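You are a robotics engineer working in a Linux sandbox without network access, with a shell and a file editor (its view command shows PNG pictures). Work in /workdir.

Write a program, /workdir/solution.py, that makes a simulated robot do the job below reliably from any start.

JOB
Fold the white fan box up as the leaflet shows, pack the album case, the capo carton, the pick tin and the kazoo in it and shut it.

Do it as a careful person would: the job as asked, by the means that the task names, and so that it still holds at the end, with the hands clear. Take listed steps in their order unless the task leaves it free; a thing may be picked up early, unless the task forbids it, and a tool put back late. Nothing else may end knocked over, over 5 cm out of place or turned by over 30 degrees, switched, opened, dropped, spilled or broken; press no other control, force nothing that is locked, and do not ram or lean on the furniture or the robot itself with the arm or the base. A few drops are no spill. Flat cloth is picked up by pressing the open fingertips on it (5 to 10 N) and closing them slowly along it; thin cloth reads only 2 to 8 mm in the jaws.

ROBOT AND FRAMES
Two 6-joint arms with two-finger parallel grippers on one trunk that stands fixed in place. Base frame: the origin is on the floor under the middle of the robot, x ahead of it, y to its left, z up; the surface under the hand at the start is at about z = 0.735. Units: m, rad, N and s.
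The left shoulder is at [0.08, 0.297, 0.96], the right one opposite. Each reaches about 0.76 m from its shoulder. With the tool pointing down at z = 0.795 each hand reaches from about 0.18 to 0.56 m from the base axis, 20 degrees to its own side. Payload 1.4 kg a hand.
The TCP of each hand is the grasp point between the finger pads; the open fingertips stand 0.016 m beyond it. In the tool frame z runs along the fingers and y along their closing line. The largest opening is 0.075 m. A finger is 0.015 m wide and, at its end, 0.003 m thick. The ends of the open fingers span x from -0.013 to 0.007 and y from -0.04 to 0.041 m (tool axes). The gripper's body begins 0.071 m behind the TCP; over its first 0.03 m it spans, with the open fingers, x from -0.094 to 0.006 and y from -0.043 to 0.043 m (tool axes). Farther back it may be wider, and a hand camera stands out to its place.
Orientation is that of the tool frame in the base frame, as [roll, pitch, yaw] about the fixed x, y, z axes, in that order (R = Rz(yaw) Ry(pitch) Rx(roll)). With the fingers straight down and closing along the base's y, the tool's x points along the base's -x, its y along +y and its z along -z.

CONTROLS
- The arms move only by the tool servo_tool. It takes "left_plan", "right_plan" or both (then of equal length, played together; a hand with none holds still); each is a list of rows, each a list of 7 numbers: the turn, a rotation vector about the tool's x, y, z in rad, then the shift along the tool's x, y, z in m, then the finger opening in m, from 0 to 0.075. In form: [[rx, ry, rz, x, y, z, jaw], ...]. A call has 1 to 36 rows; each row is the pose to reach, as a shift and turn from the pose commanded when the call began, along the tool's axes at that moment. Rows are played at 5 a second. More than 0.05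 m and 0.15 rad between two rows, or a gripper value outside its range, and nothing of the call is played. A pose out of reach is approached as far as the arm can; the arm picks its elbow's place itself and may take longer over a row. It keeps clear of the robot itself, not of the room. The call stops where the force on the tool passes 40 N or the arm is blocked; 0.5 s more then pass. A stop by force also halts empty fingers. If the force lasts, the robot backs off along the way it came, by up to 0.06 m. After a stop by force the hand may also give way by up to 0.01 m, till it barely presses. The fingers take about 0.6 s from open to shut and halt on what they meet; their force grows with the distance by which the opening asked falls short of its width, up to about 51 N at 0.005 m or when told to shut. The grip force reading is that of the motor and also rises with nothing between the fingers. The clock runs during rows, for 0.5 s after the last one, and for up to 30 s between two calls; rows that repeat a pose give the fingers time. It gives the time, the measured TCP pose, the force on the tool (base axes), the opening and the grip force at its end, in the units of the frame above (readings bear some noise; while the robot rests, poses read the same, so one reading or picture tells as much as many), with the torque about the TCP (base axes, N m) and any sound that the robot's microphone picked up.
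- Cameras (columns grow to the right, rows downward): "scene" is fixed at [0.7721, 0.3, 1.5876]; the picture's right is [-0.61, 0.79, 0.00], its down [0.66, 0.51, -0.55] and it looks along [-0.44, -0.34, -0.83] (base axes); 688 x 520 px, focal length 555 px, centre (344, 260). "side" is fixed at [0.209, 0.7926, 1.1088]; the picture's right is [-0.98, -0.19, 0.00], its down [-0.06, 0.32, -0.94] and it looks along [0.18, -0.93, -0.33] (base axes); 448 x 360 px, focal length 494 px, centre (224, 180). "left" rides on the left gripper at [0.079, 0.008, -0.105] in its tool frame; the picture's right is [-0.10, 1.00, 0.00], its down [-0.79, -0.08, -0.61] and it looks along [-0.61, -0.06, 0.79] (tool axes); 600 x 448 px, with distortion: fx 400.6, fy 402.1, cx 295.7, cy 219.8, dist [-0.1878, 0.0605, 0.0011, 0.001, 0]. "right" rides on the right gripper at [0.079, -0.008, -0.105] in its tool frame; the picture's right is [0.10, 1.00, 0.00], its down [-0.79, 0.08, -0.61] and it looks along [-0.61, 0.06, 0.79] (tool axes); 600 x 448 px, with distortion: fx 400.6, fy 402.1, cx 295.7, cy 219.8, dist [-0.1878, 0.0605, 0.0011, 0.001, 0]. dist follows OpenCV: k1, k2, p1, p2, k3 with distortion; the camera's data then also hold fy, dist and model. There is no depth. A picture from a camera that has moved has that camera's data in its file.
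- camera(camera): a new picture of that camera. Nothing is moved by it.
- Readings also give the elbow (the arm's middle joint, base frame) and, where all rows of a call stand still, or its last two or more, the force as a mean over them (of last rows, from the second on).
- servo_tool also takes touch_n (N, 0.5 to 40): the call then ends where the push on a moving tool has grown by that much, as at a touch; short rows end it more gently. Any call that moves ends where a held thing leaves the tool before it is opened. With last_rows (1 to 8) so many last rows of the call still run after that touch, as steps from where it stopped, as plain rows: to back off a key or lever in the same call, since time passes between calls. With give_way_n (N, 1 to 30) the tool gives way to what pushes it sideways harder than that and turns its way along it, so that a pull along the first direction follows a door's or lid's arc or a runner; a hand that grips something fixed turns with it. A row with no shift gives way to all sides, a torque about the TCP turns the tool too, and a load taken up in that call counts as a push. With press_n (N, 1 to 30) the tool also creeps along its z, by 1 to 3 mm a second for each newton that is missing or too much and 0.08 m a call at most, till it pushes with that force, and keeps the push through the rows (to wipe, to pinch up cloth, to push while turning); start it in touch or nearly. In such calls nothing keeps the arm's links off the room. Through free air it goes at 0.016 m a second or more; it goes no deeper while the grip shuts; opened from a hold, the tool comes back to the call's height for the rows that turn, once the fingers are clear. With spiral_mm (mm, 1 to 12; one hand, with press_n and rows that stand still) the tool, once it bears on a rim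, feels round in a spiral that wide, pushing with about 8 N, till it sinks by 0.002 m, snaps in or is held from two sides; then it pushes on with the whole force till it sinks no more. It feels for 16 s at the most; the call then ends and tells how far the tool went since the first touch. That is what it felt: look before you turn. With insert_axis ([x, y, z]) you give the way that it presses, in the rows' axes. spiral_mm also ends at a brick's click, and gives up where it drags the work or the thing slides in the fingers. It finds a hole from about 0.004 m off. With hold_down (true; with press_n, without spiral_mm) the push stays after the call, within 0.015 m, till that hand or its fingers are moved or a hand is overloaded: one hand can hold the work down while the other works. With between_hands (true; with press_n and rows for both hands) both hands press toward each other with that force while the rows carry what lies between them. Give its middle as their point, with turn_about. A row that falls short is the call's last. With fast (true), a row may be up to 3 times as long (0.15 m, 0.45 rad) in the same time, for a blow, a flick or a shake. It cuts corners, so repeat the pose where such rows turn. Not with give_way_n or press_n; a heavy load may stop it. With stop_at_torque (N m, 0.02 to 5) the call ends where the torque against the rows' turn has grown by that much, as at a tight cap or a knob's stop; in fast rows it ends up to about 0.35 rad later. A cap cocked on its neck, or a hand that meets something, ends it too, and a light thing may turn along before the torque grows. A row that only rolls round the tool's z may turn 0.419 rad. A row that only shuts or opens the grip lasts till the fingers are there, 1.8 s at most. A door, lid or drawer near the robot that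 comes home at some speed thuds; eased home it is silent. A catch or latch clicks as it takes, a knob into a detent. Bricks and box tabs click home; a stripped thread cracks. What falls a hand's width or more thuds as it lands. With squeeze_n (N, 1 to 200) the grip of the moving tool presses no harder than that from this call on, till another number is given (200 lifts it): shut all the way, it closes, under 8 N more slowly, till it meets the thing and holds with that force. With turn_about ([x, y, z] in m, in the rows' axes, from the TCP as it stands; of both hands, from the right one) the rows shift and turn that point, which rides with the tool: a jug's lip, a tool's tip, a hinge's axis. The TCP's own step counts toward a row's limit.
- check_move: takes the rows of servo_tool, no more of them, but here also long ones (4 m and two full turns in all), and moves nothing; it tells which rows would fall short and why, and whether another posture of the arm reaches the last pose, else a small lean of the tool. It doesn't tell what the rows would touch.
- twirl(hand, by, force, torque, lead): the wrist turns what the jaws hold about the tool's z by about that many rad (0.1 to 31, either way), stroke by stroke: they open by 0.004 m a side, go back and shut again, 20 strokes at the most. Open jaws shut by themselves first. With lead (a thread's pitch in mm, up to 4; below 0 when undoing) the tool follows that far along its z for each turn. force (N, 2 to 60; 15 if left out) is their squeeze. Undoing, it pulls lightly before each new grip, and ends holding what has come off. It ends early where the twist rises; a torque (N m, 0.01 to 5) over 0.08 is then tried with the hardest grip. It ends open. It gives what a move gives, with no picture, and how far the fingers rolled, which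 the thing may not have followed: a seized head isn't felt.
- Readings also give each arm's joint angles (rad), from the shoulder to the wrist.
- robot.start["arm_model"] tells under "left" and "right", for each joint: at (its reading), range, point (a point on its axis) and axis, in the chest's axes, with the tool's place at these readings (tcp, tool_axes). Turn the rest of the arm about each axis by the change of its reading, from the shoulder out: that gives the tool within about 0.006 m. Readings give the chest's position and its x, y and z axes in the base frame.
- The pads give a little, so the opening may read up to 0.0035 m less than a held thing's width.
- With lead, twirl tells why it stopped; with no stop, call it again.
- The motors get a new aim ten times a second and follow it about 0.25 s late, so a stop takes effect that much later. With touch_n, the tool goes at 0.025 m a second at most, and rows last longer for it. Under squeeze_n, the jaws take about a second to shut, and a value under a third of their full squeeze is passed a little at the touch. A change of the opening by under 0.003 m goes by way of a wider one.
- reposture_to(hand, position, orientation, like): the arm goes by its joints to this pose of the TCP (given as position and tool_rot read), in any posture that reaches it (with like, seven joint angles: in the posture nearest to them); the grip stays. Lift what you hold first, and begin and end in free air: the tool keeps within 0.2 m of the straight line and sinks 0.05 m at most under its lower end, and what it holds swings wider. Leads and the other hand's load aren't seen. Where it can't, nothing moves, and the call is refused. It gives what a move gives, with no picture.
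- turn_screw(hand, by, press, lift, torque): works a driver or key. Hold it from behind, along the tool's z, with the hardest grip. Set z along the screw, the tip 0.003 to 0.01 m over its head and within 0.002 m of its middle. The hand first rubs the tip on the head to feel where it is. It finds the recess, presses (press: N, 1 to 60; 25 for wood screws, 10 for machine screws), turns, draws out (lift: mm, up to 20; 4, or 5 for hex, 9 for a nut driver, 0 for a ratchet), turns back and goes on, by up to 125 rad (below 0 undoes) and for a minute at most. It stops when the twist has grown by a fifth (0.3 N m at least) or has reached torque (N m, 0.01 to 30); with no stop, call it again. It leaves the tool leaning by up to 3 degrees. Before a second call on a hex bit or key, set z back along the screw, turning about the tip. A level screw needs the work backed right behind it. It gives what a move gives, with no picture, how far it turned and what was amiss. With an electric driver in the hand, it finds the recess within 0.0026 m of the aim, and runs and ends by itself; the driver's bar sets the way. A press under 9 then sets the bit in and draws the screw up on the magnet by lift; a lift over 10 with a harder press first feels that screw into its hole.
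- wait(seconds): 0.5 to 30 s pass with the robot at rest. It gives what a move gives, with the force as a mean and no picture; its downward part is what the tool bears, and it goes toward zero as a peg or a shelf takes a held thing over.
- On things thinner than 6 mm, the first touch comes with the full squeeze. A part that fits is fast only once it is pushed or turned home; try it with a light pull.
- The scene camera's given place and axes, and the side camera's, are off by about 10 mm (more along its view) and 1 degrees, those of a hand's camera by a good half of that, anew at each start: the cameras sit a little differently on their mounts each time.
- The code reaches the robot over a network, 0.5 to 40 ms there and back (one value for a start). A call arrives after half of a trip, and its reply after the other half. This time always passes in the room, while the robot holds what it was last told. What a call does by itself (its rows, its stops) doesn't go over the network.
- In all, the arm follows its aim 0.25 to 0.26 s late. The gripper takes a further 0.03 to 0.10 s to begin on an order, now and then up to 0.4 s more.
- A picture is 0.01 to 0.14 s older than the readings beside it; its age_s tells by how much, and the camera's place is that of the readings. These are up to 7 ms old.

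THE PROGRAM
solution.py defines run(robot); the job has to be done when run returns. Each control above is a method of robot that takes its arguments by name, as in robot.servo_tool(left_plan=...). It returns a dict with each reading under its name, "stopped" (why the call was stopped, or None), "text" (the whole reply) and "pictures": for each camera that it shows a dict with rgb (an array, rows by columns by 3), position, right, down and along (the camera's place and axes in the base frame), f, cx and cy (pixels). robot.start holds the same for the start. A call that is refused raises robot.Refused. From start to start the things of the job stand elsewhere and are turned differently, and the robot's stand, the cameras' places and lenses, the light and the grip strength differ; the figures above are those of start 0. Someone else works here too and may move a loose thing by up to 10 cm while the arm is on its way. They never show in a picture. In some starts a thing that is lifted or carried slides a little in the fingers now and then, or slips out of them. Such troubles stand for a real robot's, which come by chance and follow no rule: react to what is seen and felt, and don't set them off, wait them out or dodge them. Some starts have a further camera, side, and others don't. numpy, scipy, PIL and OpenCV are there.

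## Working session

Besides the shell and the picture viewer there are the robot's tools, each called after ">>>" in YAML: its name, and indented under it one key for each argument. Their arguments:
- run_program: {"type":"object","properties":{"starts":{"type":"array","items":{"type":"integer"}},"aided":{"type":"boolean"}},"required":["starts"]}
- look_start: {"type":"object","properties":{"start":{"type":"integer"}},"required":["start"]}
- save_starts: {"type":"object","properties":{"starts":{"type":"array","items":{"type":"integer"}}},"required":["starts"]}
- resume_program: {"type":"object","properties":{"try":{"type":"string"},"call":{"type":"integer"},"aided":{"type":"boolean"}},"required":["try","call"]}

Start 0 reads:
time: 0.0
left_position: [0.3062, 0.2482, 1.0222]
left_tool_rot: [-3.131, 0.005, 3.138]
left_contact_force: [0.0, 0.2, -0.4]
left_moment: [-0.02, -0.02, -0.02]
left_width: 0.0751
left_grip_force: 0.1
left_joint angles: [0.171, 0.091, 0.0, 1.56, 1.484, 1.562, 0.168]
left_elbow: [0.1039, 0.2921, 1.2229]
right_position: [0.2706, -0.0296, 0.9488]
right_tool_rot: [3.131, -0.002, -3.138]
right_contact_force: [-0.3, -0.5, 0.8]
right_moment: [0.04, 0.0, 0.02]
right_width: 0.0751
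right_grip_force: 0.2
right_joint angles: [0.813, 0.382, 0.0, 1.492, 1.262, 1.564, 0.808]
right_elbow: [0.141, -0.214, 1.2049]
chest position: [0.0, 0.0001, 0.96]
chest axes: [[1.0, -0.0004, 0.0], [0.0004, 1.0, 0.0], [0.0, 0.0, 1.0]]
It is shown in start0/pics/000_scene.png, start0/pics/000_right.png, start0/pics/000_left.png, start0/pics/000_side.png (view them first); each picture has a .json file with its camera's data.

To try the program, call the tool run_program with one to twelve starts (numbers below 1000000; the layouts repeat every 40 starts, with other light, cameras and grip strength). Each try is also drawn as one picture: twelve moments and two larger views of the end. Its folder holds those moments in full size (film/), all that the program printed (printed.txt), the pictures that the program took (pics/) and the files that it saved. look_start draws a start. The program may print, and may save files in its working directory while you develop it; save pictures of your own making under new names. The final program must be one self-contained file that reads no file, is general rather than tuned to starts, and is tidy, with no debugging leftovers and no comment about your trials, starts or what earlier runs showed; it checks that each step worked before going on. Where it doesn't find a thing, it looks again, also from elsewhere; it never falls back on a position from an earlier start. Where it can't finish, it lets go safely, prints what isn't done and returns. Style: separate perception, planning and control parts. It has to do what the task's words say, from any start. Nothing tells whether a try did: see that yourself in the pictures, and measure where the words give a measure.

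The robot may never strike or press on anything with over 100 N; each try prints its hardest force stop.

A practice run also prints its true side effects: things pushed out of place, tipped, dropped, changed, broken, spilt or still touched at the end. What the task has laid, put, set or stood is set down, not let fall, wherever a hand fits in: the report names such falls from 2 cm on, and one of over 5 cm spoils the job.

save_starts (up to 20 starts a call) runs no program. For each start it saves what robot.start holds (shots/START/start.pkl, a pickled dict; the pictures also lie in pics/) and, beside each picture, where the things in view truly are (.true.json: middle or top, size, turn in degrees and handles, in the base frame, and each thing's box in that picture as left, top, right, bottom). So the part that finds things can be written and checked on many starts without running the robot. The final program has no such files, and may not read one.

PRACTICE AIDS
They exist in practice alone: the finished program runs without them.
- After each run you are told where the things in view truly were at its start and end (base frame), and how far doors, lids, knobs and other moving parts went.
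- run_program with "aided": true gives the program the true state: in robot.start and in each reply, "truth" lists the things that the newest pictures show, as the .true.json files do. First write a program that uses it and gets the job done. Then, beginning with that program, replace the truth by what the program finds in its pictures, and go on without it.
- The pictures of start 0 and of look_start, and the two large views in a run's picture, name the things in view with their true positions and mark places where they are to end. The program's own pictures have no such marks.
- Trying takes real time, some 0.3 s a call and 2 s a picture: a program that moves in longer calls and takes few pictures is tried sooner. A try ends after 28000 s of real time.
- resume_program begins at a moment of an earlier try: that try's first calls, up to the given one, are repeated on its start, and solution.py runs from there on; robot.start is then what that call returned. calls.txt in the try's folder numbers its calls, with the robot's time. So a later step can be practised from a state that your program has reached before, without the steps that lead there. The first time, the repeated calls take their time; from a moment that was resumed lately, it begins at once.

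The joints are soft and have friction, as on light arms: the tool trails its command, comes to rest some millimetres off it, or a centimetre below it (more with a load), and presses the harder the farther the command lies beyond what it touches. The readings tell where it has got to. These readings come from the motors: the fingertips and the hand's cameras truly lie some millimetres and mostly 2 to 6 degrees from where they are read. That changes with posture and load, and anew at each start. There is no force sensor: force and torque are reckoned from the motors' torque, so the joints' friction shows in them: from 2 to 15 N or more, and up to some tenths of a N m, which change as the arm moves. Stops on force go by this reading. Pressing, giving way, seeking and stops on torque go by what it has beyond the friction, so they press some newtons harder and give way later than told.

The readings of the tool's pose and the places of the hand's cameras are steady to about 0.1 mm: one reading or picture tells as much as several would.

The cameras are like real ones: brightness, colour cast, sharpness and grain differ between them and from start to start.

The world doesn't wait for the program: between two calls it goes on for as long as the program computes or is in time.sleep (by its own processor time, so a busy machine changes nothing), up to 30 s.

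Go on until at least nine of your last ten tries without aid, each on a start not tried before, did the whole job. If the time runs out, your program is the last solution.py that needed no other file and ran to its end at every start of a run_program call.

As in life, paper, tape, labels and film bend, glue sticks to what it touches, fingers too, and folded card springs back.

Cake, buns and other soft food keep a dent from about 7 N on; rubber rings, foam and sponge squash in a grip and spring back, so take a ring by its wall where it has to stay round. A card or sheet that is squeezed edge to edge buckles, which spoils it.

```bash
cd /workdir; ls -laR . | head -60; for f in start0/pics/*.json; do echo $f; cat $f; echo; done; nproc; free -g; python3 -c "import numpy, scipy, cv2, PIL; print(numpy.__version__, scipy.__version__, cv2.__version__, PIL.__version__)"; python3 --version
```

```text
.:
total 16
drwxr-xr-x  4 agent agent 4096 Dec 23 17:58 .
drwxr-xr-x 22 root  root  4096 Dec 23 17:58 ..
drwxr-xr-x  2 agent agent 4096 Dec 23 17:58 pics
drwxr-xr-x  3 agent agent 4096 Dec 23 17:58 start0

./pics:
total 8
drwxr-xr-x 2 agent agent 4096 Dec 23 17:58 .
drwxr-xr-x 4 agent agent 4096 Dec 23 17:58 ..

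./start0:
total 12
drwxr-xr-x 3 agent agent 4096 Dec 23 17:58 .
drwxr-xr-x 4 agent agent 4096 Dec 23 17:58 ..
drwxr-xr-x 2 agent agent 4096 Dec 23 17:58 pics

./start0/pics:
total 1488
drwxr-xr-x 2 agent agent   4096 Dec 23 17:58 .
drwxr-xr-x 3 agent agent   4096 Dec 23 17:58 ..
-rw-r--r-- 1 agent agent    275 Jan  1  1970 000_left.json
-rw-r--r-- 1 agent agent 355873 Jan  1  1970 000_left.png
-rw-r--r-- 1 agent agent    275 Jan  1  1970 000_right.json
-rw-r--r-- 1 agent agent 307192 Jan  1  1970 000_right.png
-rw-r--r-- 1 agent agent    194 Jan  1  1970 000_scene.json
-rw-r--r-- 1 agent agent 562135 Jan  1  1970 000_scene.png
-rw-r--r-- 1 agent agent    198 Jan  1  1970 000_side.json
-rw-r--r-- 1 agent agent 267173 Jan  1  1970 000_side.png
start0/pics/000_left.json
{"position": [0.2261, 0.2575, 1.1267], "right": [0.1003, 0.9949, -0.009], "down": [0.7842, -0.0735, 0.6162], "along": [0.6124, -0.0689, -0.7875], "f": 400.6, "cx": 295.7, "cy": 219.8, "fy": 402.1, "dist": [-0.1878, 0.0605, 0.0011, 0.001, 0], "model": "radial", "age_s": 0.04}
start0/pics/000_right.json
{"position": [0.1921, -0.0383, 1.0536], "right": [-0.1025, 0.9947, 0.0105], "down": [0.788, 0.0748, 0.6111], "along": [0.6071, 0.0709, -0.7914], "f": 400.6, "cx": 295.7, "cy": 219.8, "fy": 402.1, "dist": [-0.1878, 0.0605, 0.0011, 0.001, 0], "model": "radial", "age_s": 0.037}
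start0/pics/000_scene.json
{"position": [0.7721, 0.3, 1.5876], "right": [-0.609, 0.7932, 0.0], "down": [0.6618, 0.5082, -0.5511], "along": [-0.4371, -0.3356, -0.8344], "f": 554.7, "cx": 344.0, "cy": 260.0, "age_s": 0.035}
start0/pics/000_side.json
{"position": [0.209, 0.7926, 1.1088], "right": [-0.9816, -0.1909, 0.0], "down": [-0.0626, 0.3217, -0.9448], "along": [0.1804, -0.9274, -0.3277], "f": 494.5, "cx": 224.0, "cy": 180.0, "age_s": 0.038}
2
               total        used        free      shared  buff/cache   available
Mem:               3           0           3           0           0           3
Swap:              0           0           0
2.3.5 1.16.1 4.12.0 12.3.0
Python 3.13.15
```

View /workdir/start0/pics/000_scene.png

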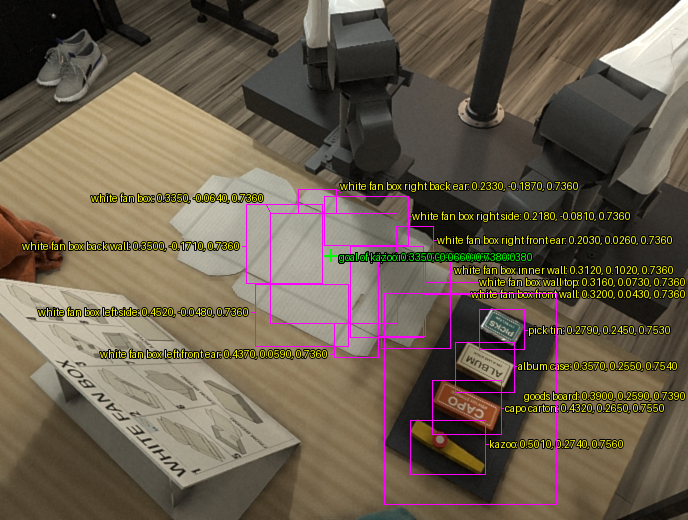

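View /workdir/start0/pics/000_right.png

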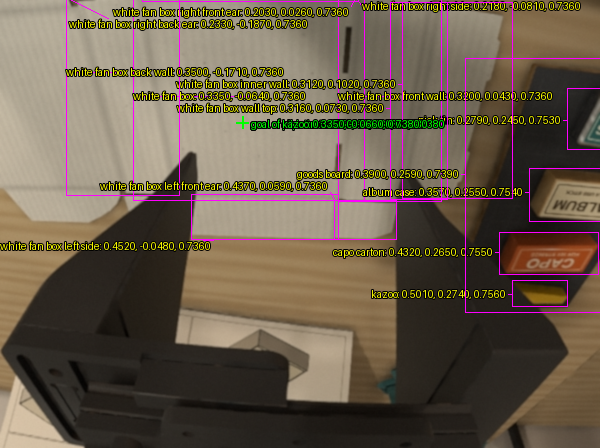

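View /workdir/start0/pics/000_left.png

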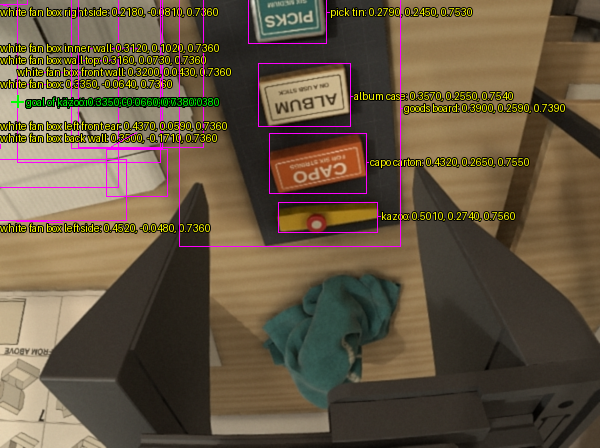

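View /workdir/start0/pics/000_side.png

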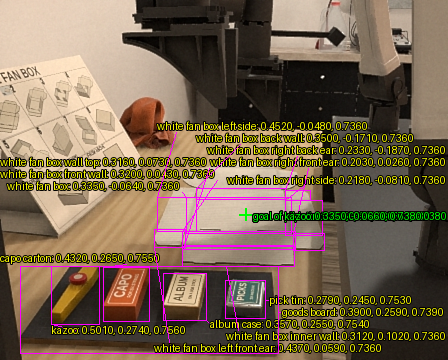

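>>> save_starts:
  starts: [0,1,2,3,4,5,6,7,8,9,10,11,12,13,14,15,16,17,18,19]

```text
shots/0: start.pkl, pics/000_scene.true.json, pics/000_right.true.json, pics/000_left.true.json, pics/000_side.true.json
shots/1: start.pkl, pics/000_scene.true.json, pics/000_right.true.json, pics/000_left.true.json, pics/000_side.true.json
shots/2: start.pkl, pics/000_scene.true.json, pics/000_right.true.json, pics/000_left.true.json, pics/000_side.true.json
shots/3: start.pkl, pics/000_scene.true.json, pics/000_right.true.json, pics/000_left.true.json, pics/000_side.true.json
shots/4: start.pkl, pics/000_scene.true.json, pics/000_right.true.json, pics/000_left.true.json, pics/000_side.true.json
shots/5: start.pkl, pics/000_scene.true.json, pics/000_right.true.json, pics/000_left.true.json, pics/000_side.true.json
shots/6: start.pkl, pics/000_scene.true.json, pics/000_right.true.json, pics/000_left.true.json, pics/000_side.true.json
shots/7: start.pkl, pics/000_scene.true.json, pics/000_right.true.json, pics/000_left.true.json, pics/000_side.true.json
shots/8: start.pkl, pics/000_scene.true.json, pics/000_right.true.json, pics/000_left.true.json, pics/000_side.true.json
shots/9: start.pkl, pics/000_scene.true.json, pics/000_right.true.json, pics/000_left.true.json, pics/000_side.true.json
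shots/10: start.pkl, pics/000_scene.true.json, pics/000_right.true.json, pics/000_left.true.json, pics/000_side.true.json
shots/11: start.pkl, pics/000_scene.true.json, pics/000_right.true.json, pics/000_left.true.json, pics/000_side.true.json
shots/12: start.pkl, pics/000_scene.true.json, pics/000_right.true.json, pics/000_left.true.json, pics/000_side.true.json
shots/13: start.pkl, pics/000_scene.true.json, pics/000_right.true.json, pics/000_left.true.json, pics/000_side.true.json
shots/14: start.pkl, pics/000_scene.true.json, pics/000_right.true.json, pics/000_left.true.json, pics/000_side.true.json
shots/15: start.pkl, pics/000_scene.true.json, pics/000_right.true.json, pics/000_left.true.json, pics/000_side.true.json
shots/16: start.pkl, pics/000_scene.true.json, pics/000_right.true.json, pics/000_left.true.json, pics/000_side.true.json
shots/17: start.pkl, pics/000_scene.true.json, pics/000_right.true.json, pics/000_left.true.json, pics/000_side.true.json
shots/18: start.pkl, pics/000_scene.true.json, pics/000_right.true.json, pics/000_left.true.json, pics/000_side.true.json
shots/19: start.pkl, pics/000_scene.true.json, pics/000_right.true.json, pics/000_left.true.json, pics/000_side.true.json
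```

>>> save_starts:
  starts: [20,21,22,23,24,25,26,27,28,29,30,31,32,33,34,35,36,37,38,39]

```text
shots/20: start.pkl, pics/000_scene.true.json, pics/000_right.true.json, pics/000_left.true.json, pics/000_side.true.json
shots/21: start.pkl, pics/000_scene.true.json, pics/000_right.true.json, pics/000_left.true.json, pics/000_side.true.json
shots/22: start.pkl, pics/000_scene.true.json, pics/000_right.true.json, pics/000_left.true.json, pics/000_side.true.json
shots/23: start.pkl, pics/000_scene.true.json, pics/000_right.true.json, pics/000_left.true.json, pics/000_side.true.json
shots/24: start.pkl, pics/000_scene.true.json, pics/000_right.true.json, pics/000_left.true.json, pics/000_side.true.json
shots/25: start.pkl, pics/000_scene.true.json, pics/000_right.true.json, pics/000_left.true.json, pics/000_side.true.json
shots/26: start.pkl, pics/000_scene.true.json, pics/000_right.true.json, pics/000_left.true.json, pics/000_side.true.json
shots/27: start.pkl, pics/000_scene.true.json, pics/000_right.true.json, pics/000_left.true.json, pics/000_side.true.json
shots/28: start.pkl, pics/000_scene.true.json, pics/000_right.true.json, pics/000_left.true.json, pics/000_side.true.json
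shots/29: start.pkl, pics/000_scene.true.json, pics/000_right.true.json, pics/000_left.true.json, pics/000_side.true.json
shots/30: start.pkl, pics/000_scene.true.json, pics/000_right.true.json, pics/000_left.true.json, pics/000_side.true.json
shots/31: start.pkl, pics/000_scene.true.json, pics/000_right.true.json, pics/000_left.true.json, pics/000_side.true.json
shots/32: start.pkl, pics/000_scene.true.json, pics/000_right.true.json, pics/000_left.true.json, pics/000_side.true.json
shots/33: start.pkl, pics/000_scene.true.json, pics/000_right.true.json, pics/000_left.true.json, pics/000_side.true.json
shots/34: start.pkl, pics/000_scene.true.json, pics/000_right.true.json, pics/000_left.true.json, pics/000_side.true.json
shots/35: start.pkl, pics/000_scene.true.json, pics/000_right.true.json, pics/000_left.true.json, pics/000_side.true.json
shots/36: start.pkl, pics/000_scene.true.json, pics/000_right.true.json, pics/000_left.true.json, pics/000_side.true.json
shots/37: start.pkl, pics/000_scene.true.json, pics/000_right.true.json, pics/000_left.true.json, pics/000_side.true.json
shots/38: start.pkl, pics/000_scene.true.json, pics/000_right.true.json, pics/000_left.true.json, pics/000_side.true.json
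shots/39: start.pkl, pics/000_scene.true.json, pics/000_right.true.json, pics/000_left.true.json, pics/000_side.true.json
```

```bash
cd /workdir; ls -R shots/0; cat shots/0/pics/000_scene.true.json; python3 -c "
import pickle, numpy as np
s=pickle.load(open('shots/0/start.pkl','rb'))
def show(d,ind=0):
    for k,v in d.items():
        if isinstance(v,dict):
            print(' '*ind+str(k)+':'); show(v,ind+2)
        elif isinstance(v,np.ndarray) and v.size>20: print(' '*ind+str(k),v.shape,v.dtype)
        else: print(' '*ind+str(k),repr(v)[:2500])
show(s)
"
```

```text
shots/0:
pics
start.pkl

shots/0/pics:
000_left.json
000_left.png
000_left.true.json
000_right.json
000_right.png
000_right.true.json
000_scene.json
000_scene.png
000_scene.true.json
000_side.json
000_side.png
000_side.true.json
{"time_s": 0.0, "things": [{"name": "white fan box", "centre": [0.335, -0.064, 0.736], "size": [0.183, 0.163, 0.003], "yaw": -172.0, "tilt": 0, "foot_top_z": [0.735, 0.738], "box": [270, 213, 397, 323]}, {"name": "album case", "centre": [0.357, 0.255, 0.754], "size": [0.08, 0.044, 0.02], "yaw": -84.0, "tilt": 0, "foot_top_z": [0.744, 0.764], "box": [455, 342, 514, 392]}, {"name": "white fan box inside", "top": [0.335, -0.066, 0.738], "size": [0.156, 0.126], "yaw": -172.0}, {"name": "capo carton", "centre": [0.432, 0.265, 0.755], "size": [0.095, 0.04, 0.022], "yaw": -81.0, "tilt": 0, "foot_top_z": [0.744, 0.766], "box": [432, 380, 501, 434]}, {"name": "pick tin", "centre": [0.279, 0.245, 0.753], "size": [0.062, 0.046, 0.018], "yaw": -87.0, "tilt": 0, "foot_top_z": [0.744, 0.762], "box": [479, 309, 524, 349]}, {"name": "kazoo", "centre": [0.501, 0.274, 0.756], "size": [0.114, 0.024, 0.024], "yaw": -86.0, "tilt": 0, "foot_top_z": [0.744, 0.768], "box": [410, 420, 485, 474]}, {"name":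 "white fan box right side", "centre": [0.218, -0.081, 0.736], "moves": "turns", "axis": [-0.14, 0.99, 0.0], "pivot": [0.245, -0.077, 0.736], "now": 0.0, "shut_open": [90.0, 0.0], "box": [324, 196, 408, 245]}, {"name": "white fan box front wall", "centre": [0.32, 0.043, 0.736], "moves": "turns", "axis": [0.99, 0.14, 0.0], "pivot": [0.324, 0.017, 0.736], "now": -0.0, "shut_open": [90.0, 0.0], "box": [350, 246, 423, 337]}, {"name": "white fan box right front ear", "centre": [0.203, 0.026, 0.736], "handles": [[0.205, 0.049, 0.736]], "moves": "turns", "axis": [0.99, 0.14, 0.0], "pivot": [0.207, -0.003, 0.736], "now": -0.0, "shut_open": [90.0, 0.0], "box": [396, 226, 433, 257]}, {"name": "white fan box wall top", "centre": [0.316, 0.073, 0.736], "moves": "turns", "axis": [0.99, 0.14, 0.0], "pivot": [0.317, 0.069, 0.736], "now": -0.0, "shut_open": [90.0, 0.0], "box": [378, 258, 425, 336]}, {"name": "white fan box inner wall", "centre": [0.312, 0.102, 0.736], "handles": [[0.31, 0.12, 0.736]], "moves": "turns", "axis": [0.99, 0.14, 0.0], "pivot": [0.316, 0.076, 0.736], "now": 0.0, "shut_open": [90.0, 0.0], "box": [381, 260, 450, 348]}, {"name": "white fan box right back ear", "centre": [0.233, -0.187, 0.736], "handles": [[0.24, -0.209, 0.736]], "moves": "turns", "axis": [-0.99, -0.14, 0.0], "pivot": [0.228, -0.158, 0.736], "now": 0.0, "shut_open": [90.0, 0.0], "box": [298, 189, 336, 213]}, {"name": "white fan box back wall", "centre": [0.35, -0.171, 0.736], "moves": "turns", "axis": [-0.99, -0.14, 0.0], "pivot": [0.346, -0.145, 0.736], "now": -0.0, "shut_open": [90.0, 0.0], "box": [246, 204, 322, 283]}, {"name": "white fan box left side", "centre": [0.452, -0.048, 0.736], "moves": "turns", "axis": [0.14, -0.99, 0.0], "pivot": [0.426, -0.052, 0.736], "now": 0.0, "shut_open": [90.0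, 0.0], "box": [255, 284, 348, 346]}, {"name": "white fan box left front ear", "centre": [0.437, 0.059, 0.736], "handles": [[0.424, 0.08, 0.736]], "moves": "turns", "axis": [0.99, 0.14, 0.0], "pivot": [0.442, 0.03, 0.736], "now": -0.0, "shut_open": [90.0, 0.0], "box": [334, 323, 378, 357]}, {"name": "goods board", "centre": [0.39, 0.259, 0.739], "size": [0.17, 0.3, 0.009], "yaw": -82.0, "tilt": 0, "foot_top_z": [0.735, 0.744], "box": [384, 293, 556, 504]}]}stopped None
text 'time: 0.0\nleft_position: [0.3062, 0.2482, 1.0222]\nleft_tool_rot: [-3.131, 0.005, 3.138]\nleft_contact_force: [0.0, 0.2, -0.4]\nleft_moment: [-0.02, -0.02, -0.02]\nleft_width: 0.0751\nleft_grip_force: 0.1\nleft_joint angles: [0.171, 0.091, 0.0, 1.56, 1.484, 1.562, 0.168]\nleft_elbow: [0.1039, 0.2921, 1.2229]\nright_position: [0.2706, -0.0296, 0.9488]\nright_tool_rot: [3.131, -0.002, -3.138]\nright_contact_force: [-0.3, -0.5, 0.8]\nright_moment: [0.04, 0.0, 0.02]\nright_width: 0.0751\nright_grip_force: 0.2\nright_joint angles: [0.813, 0.382, 0.0, 1.492, 1.262, 1.564, 0.808]\nright_elbow: [0.141, -0.214, 1.2049]\nchest position: [0.0, 0.0001, 0.96]\nchest axes: [[1.0, -0.0004, 0.0], [0.0004, 1.0, 0.0], [0.0, 0.0, 1.0]]'
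time 0.0
left_position [0.3062, 0.2482, 1.0222]
left_tool_rot [-3.131, 0.005, 3.138]
left_contact_force [0.0, 0.2, -0.4]
left_moment [-0.02, -0.02, -0.02]
left_width 0.0751
left_grip_force 0.1
left_joint angles [0.171, 0.091, 0.0, 1.56, 1.484, 1.562, 0.168]
left_elbow [0.1039, 0.2921, 1.2229]
right_position [0.2706, -0.0296, 0.9488]
right_tool_rot [3.131, -0.002, -3.138]
right_contact_force [-0.3, -0.5, 0.8]
right_moment [0.04, 0.0, 0.02]
right_width 0.0751
right_grip_force 0.2
right_joint angles [0.813, 0.382, 0.0, 1.492, 1.262, 1.564, 0.808]
right_elbow [0.141, -0.214, 1.2049]
chest position [0.0, 0.0001, 0.96]
chest axes [[1.0, -0.0004, 0.0], [0.0004, 1.0, 0.0], [0.0, 0.0, 1.0]]
pictures:
  scene:
    position array([0.7721, 0.3   , 1.5876])
    right array([-0.609 ,  0.7932,  0.    ])
    down array([ 0.6618,  0.5082, -0.5511])
    along array([-0.4371, -0.3356, -0.8344])
    f 554.7
    cx 344.0
    cy 260.0
    age_s 0.035
    rgb (520, 688, 3) uint8
  right:
    position array([ 0.1921, -0.0383,  1.0536])
    right array([-0.1025,  0.9947,  0.0105])
    down array([0.788 , 0.0748, 0.6111])
    along array([ 0.6071,  0.0709, -0.7914])
    f 400.6
    cx 295.7
    cy 219.8
    fy 402.1
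    dist array([-0.1878,  0.0605,  0.0011,  0.001 ,  0.    ])
    model 'radial'
    age_s 0.037
    rgb (448, 600, 3) uint8
  left:
    position array([0.2261, 0.2575, 1.1267])
    right array([ 0.1003,  0.9949, -0.009 ])
    down array([ 0.7842, -0.0735,  0.6162])
    along array([ 0.6124, -0.0689, -0.7875])
    f 400.6
    cx 295.7
    cy 219.8
    fy 402.1
    dist array([-0.1878,  0.0605,  0.0011,  0.001 ,  0.    ])
    model 'radial'
    age_s 0.04
    rgb (448, 600, 3) uint8
  side:
    position array([0.209 , 0.7926, 1.1088])
    right array([-0.9816, -0.1909,  0.    ])
    down array([-0.0626,  0.3217, -0.9448])
    along array([ 0.1804, -0.9274, -0.3277])
    f 494.5
    cx 224.0
    cy 180.0
    age_s 0.038
    rgb (360, 448, 3) uint8
arm_model:
  left:
    at [0.17157, 0.09146, 0.0, 1.5605, 1.48318, 1.56155, 0.16825]
    range [[-2.58309, 3.01942], [-1.53589, 2.05949], [0.0, 0.0], [0.03491, 3.05433], [-1.53589, 1.53589], [0.03491, 3.10669], [-2.05949, 2.05949]]
    point [[0.06, 0.3, -0.0409], [0.0797, 0.2966, 0.0], [0.0797, 0.2966, 0.0], [0.1035, 0.2924, 0.2629], [0.3489, 0.2499, 0.3028], [0.3883, 0.2431, 0.2291], [0.3495, 0.2495, 0.1935]]
    axis [[0.0, 0.0, -1.0], [0.1707, 0.9853, 0.0], [0.0, 0.0, 0.0], [0.1707, 0.9853, 0.0], [0.1707, 0.9853, 0.0], [0.9853, -0.1707, 0.0063], [-0.0046, 0.0102, 0.9999]]
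    slides [False, False, False, False, False, False, False]
    tcp [0.3061, 0.2483, 0.0623]
    tool_axes [[-1.0, 0.0034, -0.0047], [0.0034, 0.9999, -0.0102], [0.0046, -0.0102, -0.9999]]
  right:
    at [0.81245, 0.3824, 0.0, 1.49191, 1.26135, 1.56294, 0.80791]
    range [[-2.58309, 3.01942], [-1.53589, 2.05949], [0.0, 0.0], [0.03491, 3.05433], [-1.53589, 1.53589], [0.03491, 3.10669], [-2.05949, 2.05949]]
    point [[0.06, -0.3, -0.0409], [0.0737, -0.2855, 0.0], [0.0737, -0.2855, 0.0], [0.1415, -0.214, 0.2449], [0.3146, -0.0312, 0.229], [0.3421, -0.0022, 0.1552], [0.3148, -0.0305, 0.1197]]
    axis [[0.0, 0.0, 1.0], [-0.726, 0.6877, 0.0], [0.0, 0.0, 0.0], [-0.726, 0.6877, 0.0], [-0.726, 0.6877, 0.0], [-0.6877, -0.726, -0.0059], [-0.0016, 0.0096, -1.0]]
    slides [False, False, False, False, False, False, False]
    tcp [0.2706, -0.0295, -0.0112]
    tool_axes [[-1.0, -0.0046, 0.0016], [-0.0045, 0.9999, 0.0096], [-0.0016, 0.0096, -1.0]]
```

```bash
cd /workdir; mkdir -p dev/v; python3 -c "
import cv2, numpy as np
im=cv2.imread('shots/0/pics/000_scene.png'); cv2.imwrite('dev/v/a.png',cv2.resize(im,None,fx=2,fy=2,interpolation=cv2.INTER_CUBIC))
im=cv2.imread('shots/0/pics/000_side.png'); cv2.imwrite('dev/v/b.png',cv2.resize(im,None,fx=3,fy=3,interpolation=cv2.INTER_CUBIC))
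ims=[cv2.imread(f'shots/{i}/pics/000_scene.png') for i in range(40)]
print(set(i.shape for i in ims))
ims=[cv2.resize(i,(516,390),interpolation=cv2.INTER_AREA) for i in ims]
for k in range(3):
    cv2.imwrite(f'dev/v/m{k}.png',np.vstack([np.hstack(ims[k*12+r*4:k*12+r*4+4]) for r in range(3)]))
"; for i in $(seq 0 39); do ls shots/$i/pics | grep -c png; done | tr '\n' ' '
```

```text
{(520, 688, 3)}
4 4 4 4 4 4 4 4 4 4 4 4 4 4 4 4 4 4 4 4 4 4 4 4 4 4 4 4 4 4 4 4 4 4 4 4 4 4 4 4 
```

View /workdir/dev/v/a.png

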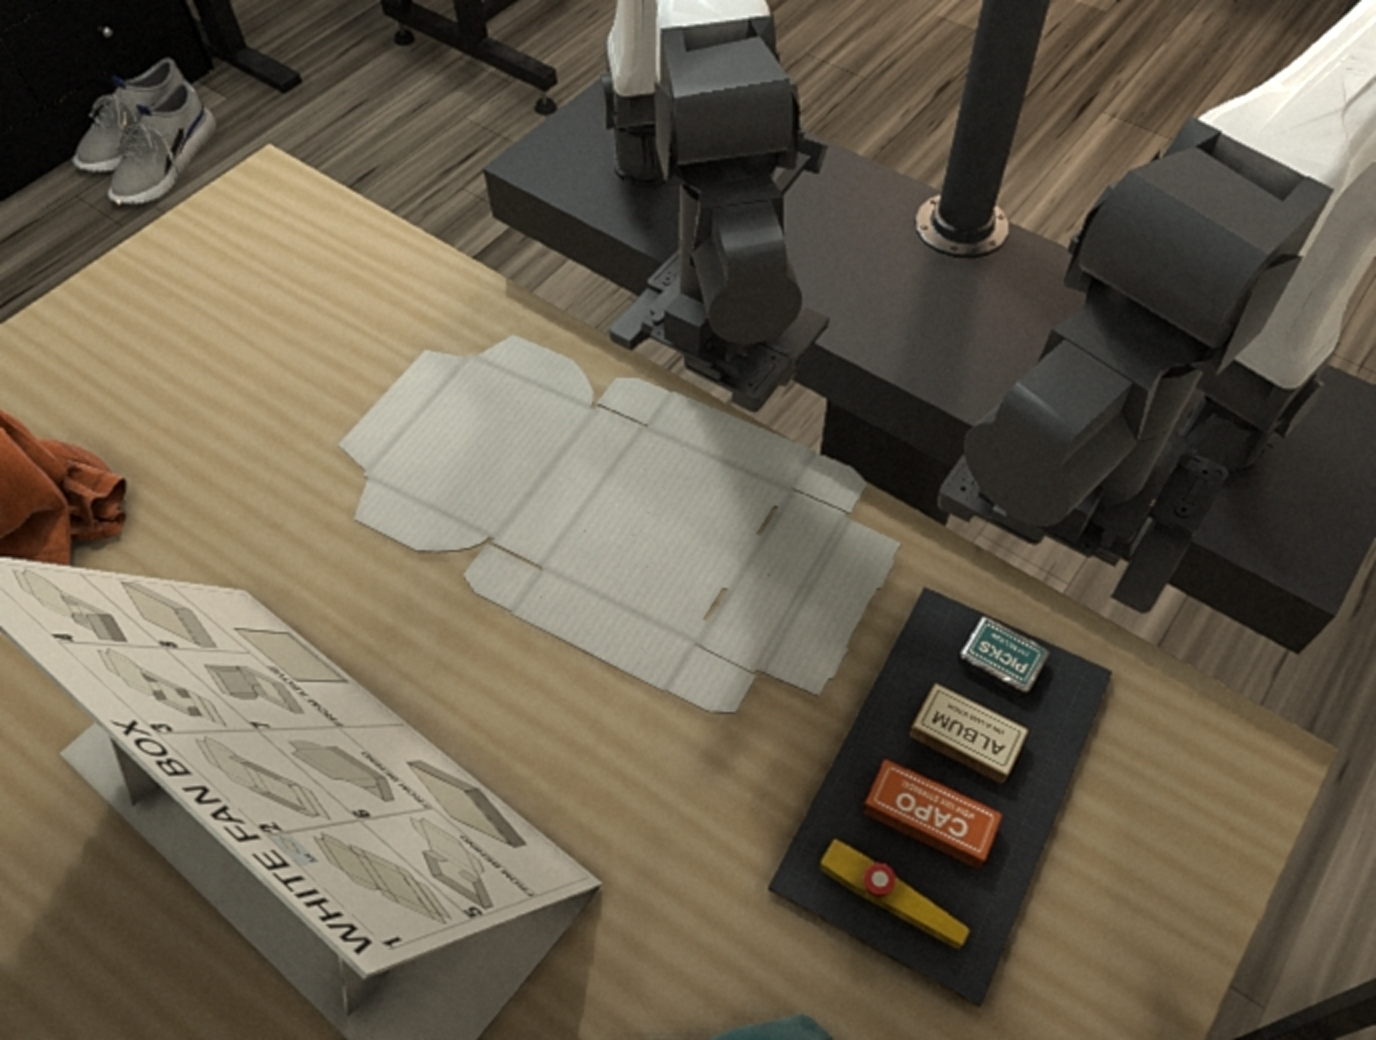

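View /workdir/dev/v/b.png

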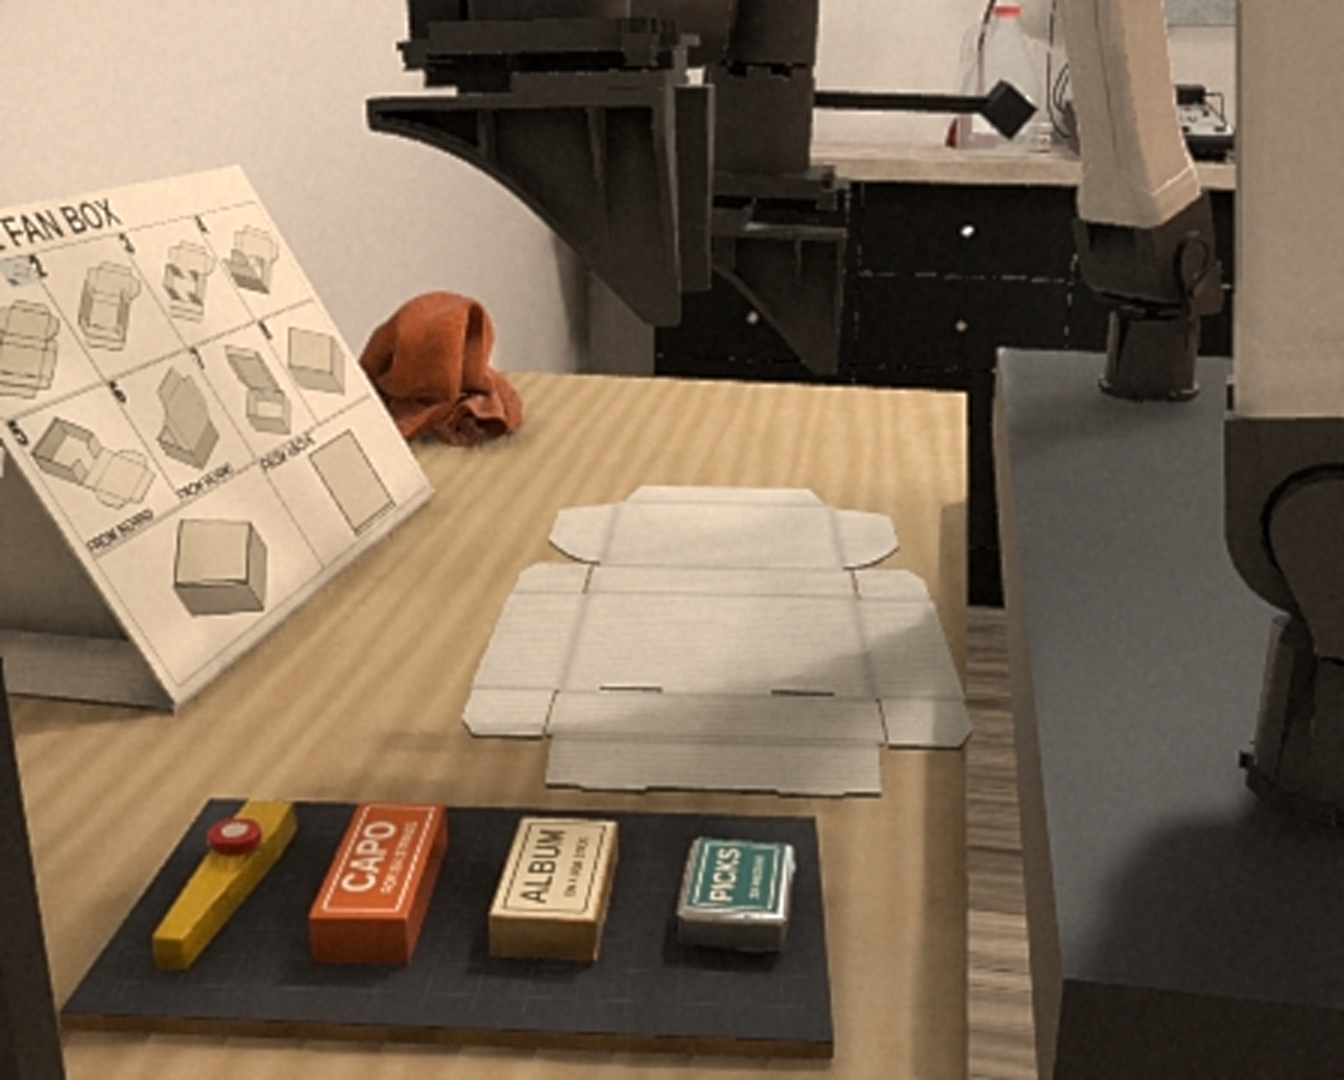

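View /workdir/dev/v/m0.png

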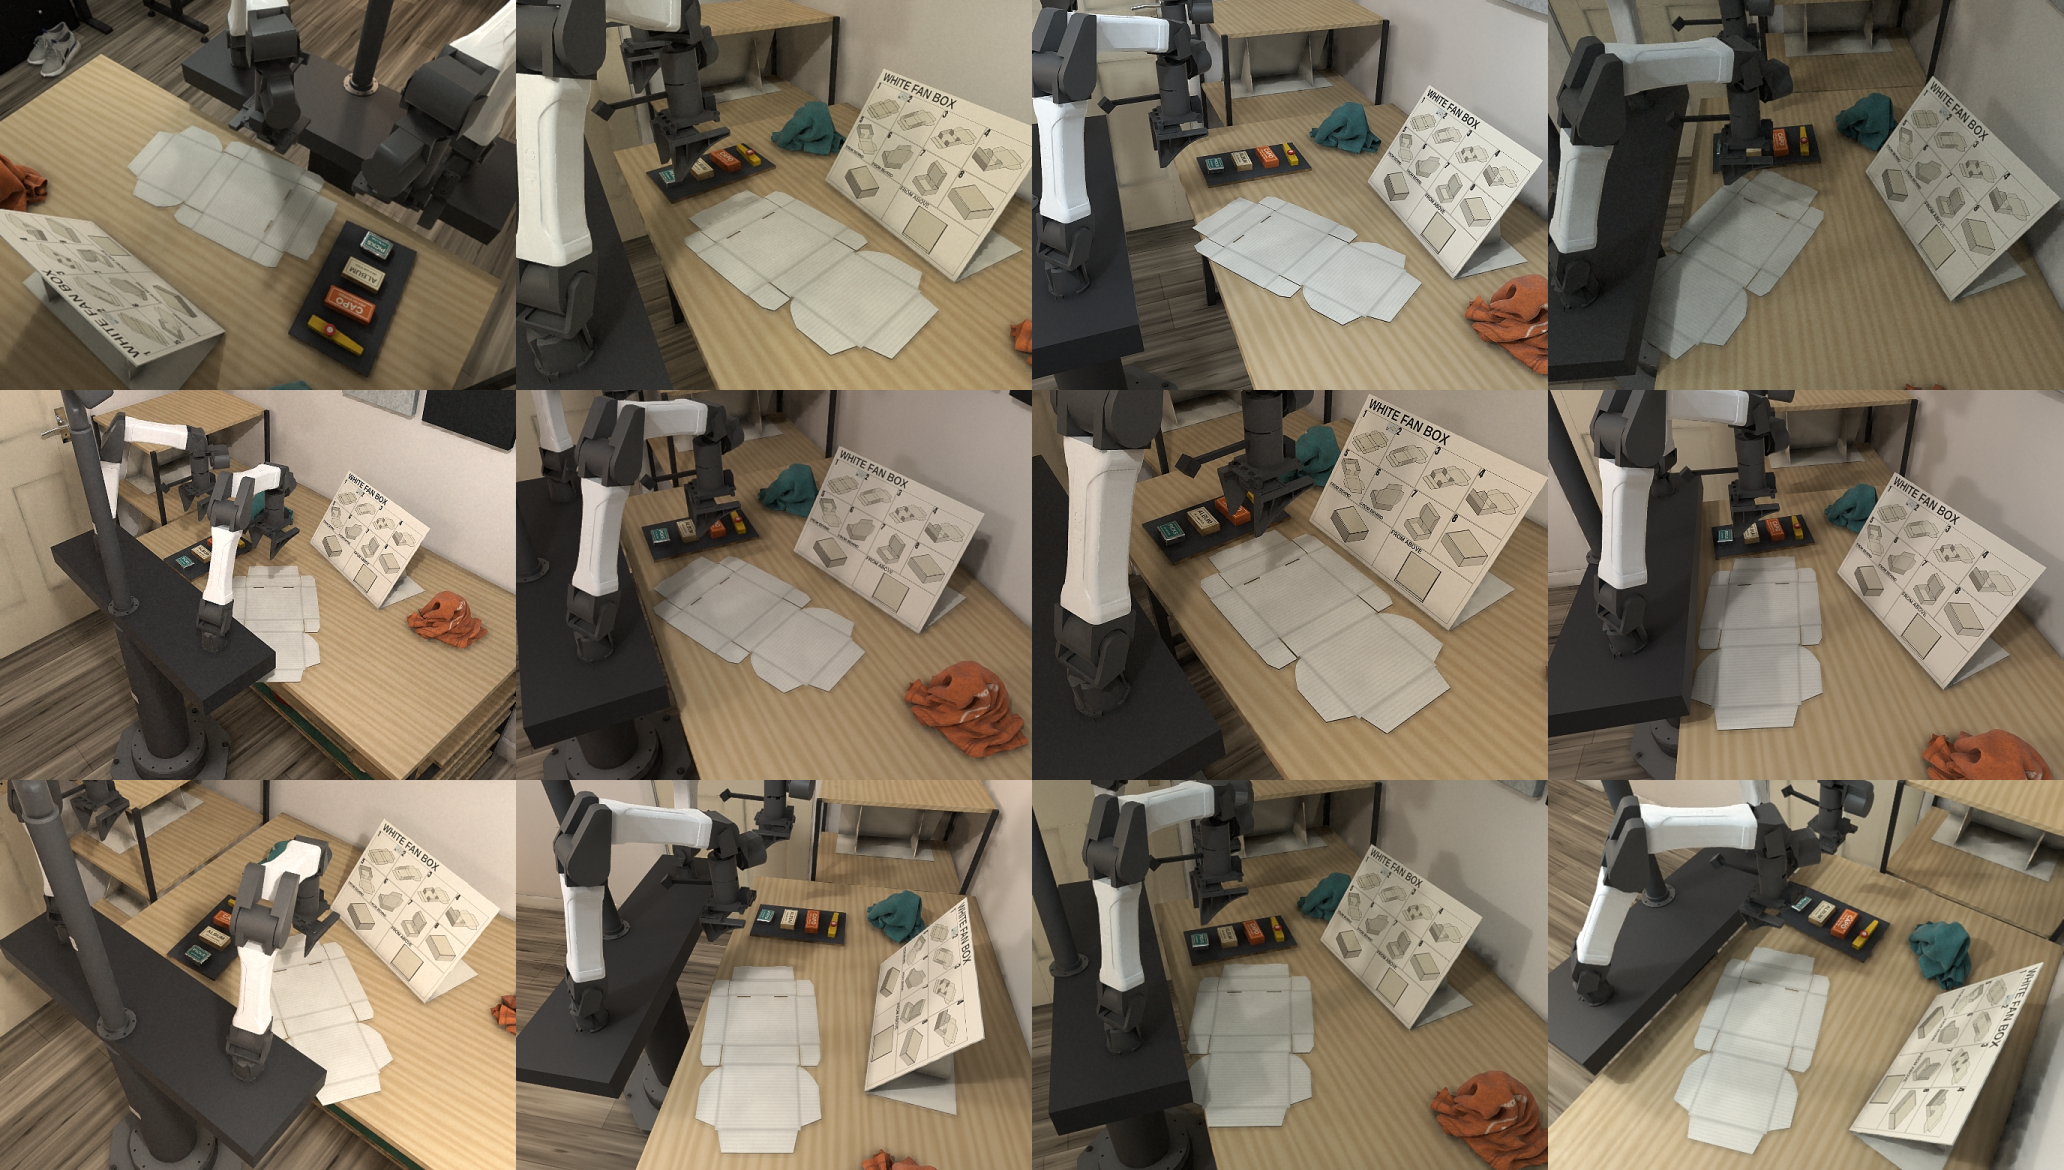

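```bash
cd /workdir; python3 -c "
import json,pickle,numpy as np
names=set()
for i in range(40):
    T={}
    for c in ['scene','left','right','side']:
        try:
            for t in json.load(open(f'shots/{i}/pics/000_{c}.true.json'))['things']: T[t['name']]=t
        except Exception as e: pass
    names|=set(T)
    s=pickle.load(open(f'shots/{i}/start.pkl','rb'))
    b=T['white fan box']; g=T['goods board']
    print(i,b['centre'],b['size'],b['yaw'],'| board',g['centre'][:2],g['yaw'],'|',' '.join(f\"{n[:4]} {T[n]['centre'][0]:.2f},{T[n]['centre'][1]:.2f},{T[n]['yaw']:.0f}\" for n in ['pick tin','album case','capo carton','kazoo'] if n in T), 'cam',np.round(s['pictures']['scene']['position'],2),list(s['pictures'])[3:])
print(names)
"
```

```text
0 [0.335, -0.064, 0.736] [0.183, 0.163, 0.003] -172.0 | board [0.39, 0.259] -82.0 | pick 0.28,0.24,-87 albu 0.36,0.26,-84 capo 0.43,0.27,-81 kazo 0.50,0.27,-86 cam [0.77 0.3  1.59] ['side']
1 [0.456, -0.089, 0.736] [0.183, 0.163, 0.003] -164.0 | board [0.441, 0.252] -83.0 | pick 0.33,0.24,-87 albu 0.41,0.25,-84 capo 0.48,0.26,-81 kazo 0.55,0.27,-87 cam [ 0.12 -0.75  1.32] ['side']
2 [0.492, -0.147, 0.736] [0.183, 0.163, 0.003] -147.0 | board [0.54, 0.22] -90.0 | pick 0.43,0.22,-95 albu 0.51,0.22,-91 capo 0.58,0.22,-88 kazo 0.65,0.22,-94 cam [ 0.19 -1.1   1.51] ['side']
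3 [0.347, -0.075, 0.736] [0.183, 0.163, 0.003] 145.0 | board [0.393, 0.22] -87.0 | pick 0.28,0.21,-91 albu 0.36,0.22,-88 capo 0.43,0.22,-85 kazo 0.50,0.23,-91 cam [ 0.44 -0.74  1.55] ['side']
4 [0.381, -0.185, 0.736] [0.183, 0.163, 0.003] 138.0 | board [0.39, 0.17] -90.0 | pick 0.28,0.17,-95 albu 0.36,0.17,-91 capo 0.43,0.17,-88 kazo 0.50,0.17,-94 cam [-0.5  -1.15  1.91] ['side']Traceback (most recent call last):
  File "<string>", line 12, in <module>
    b=T['white fan box']; g=T['goods board']
                            ~^^^^^^^^^^^^^^^
KeyError: 'goods board'
```

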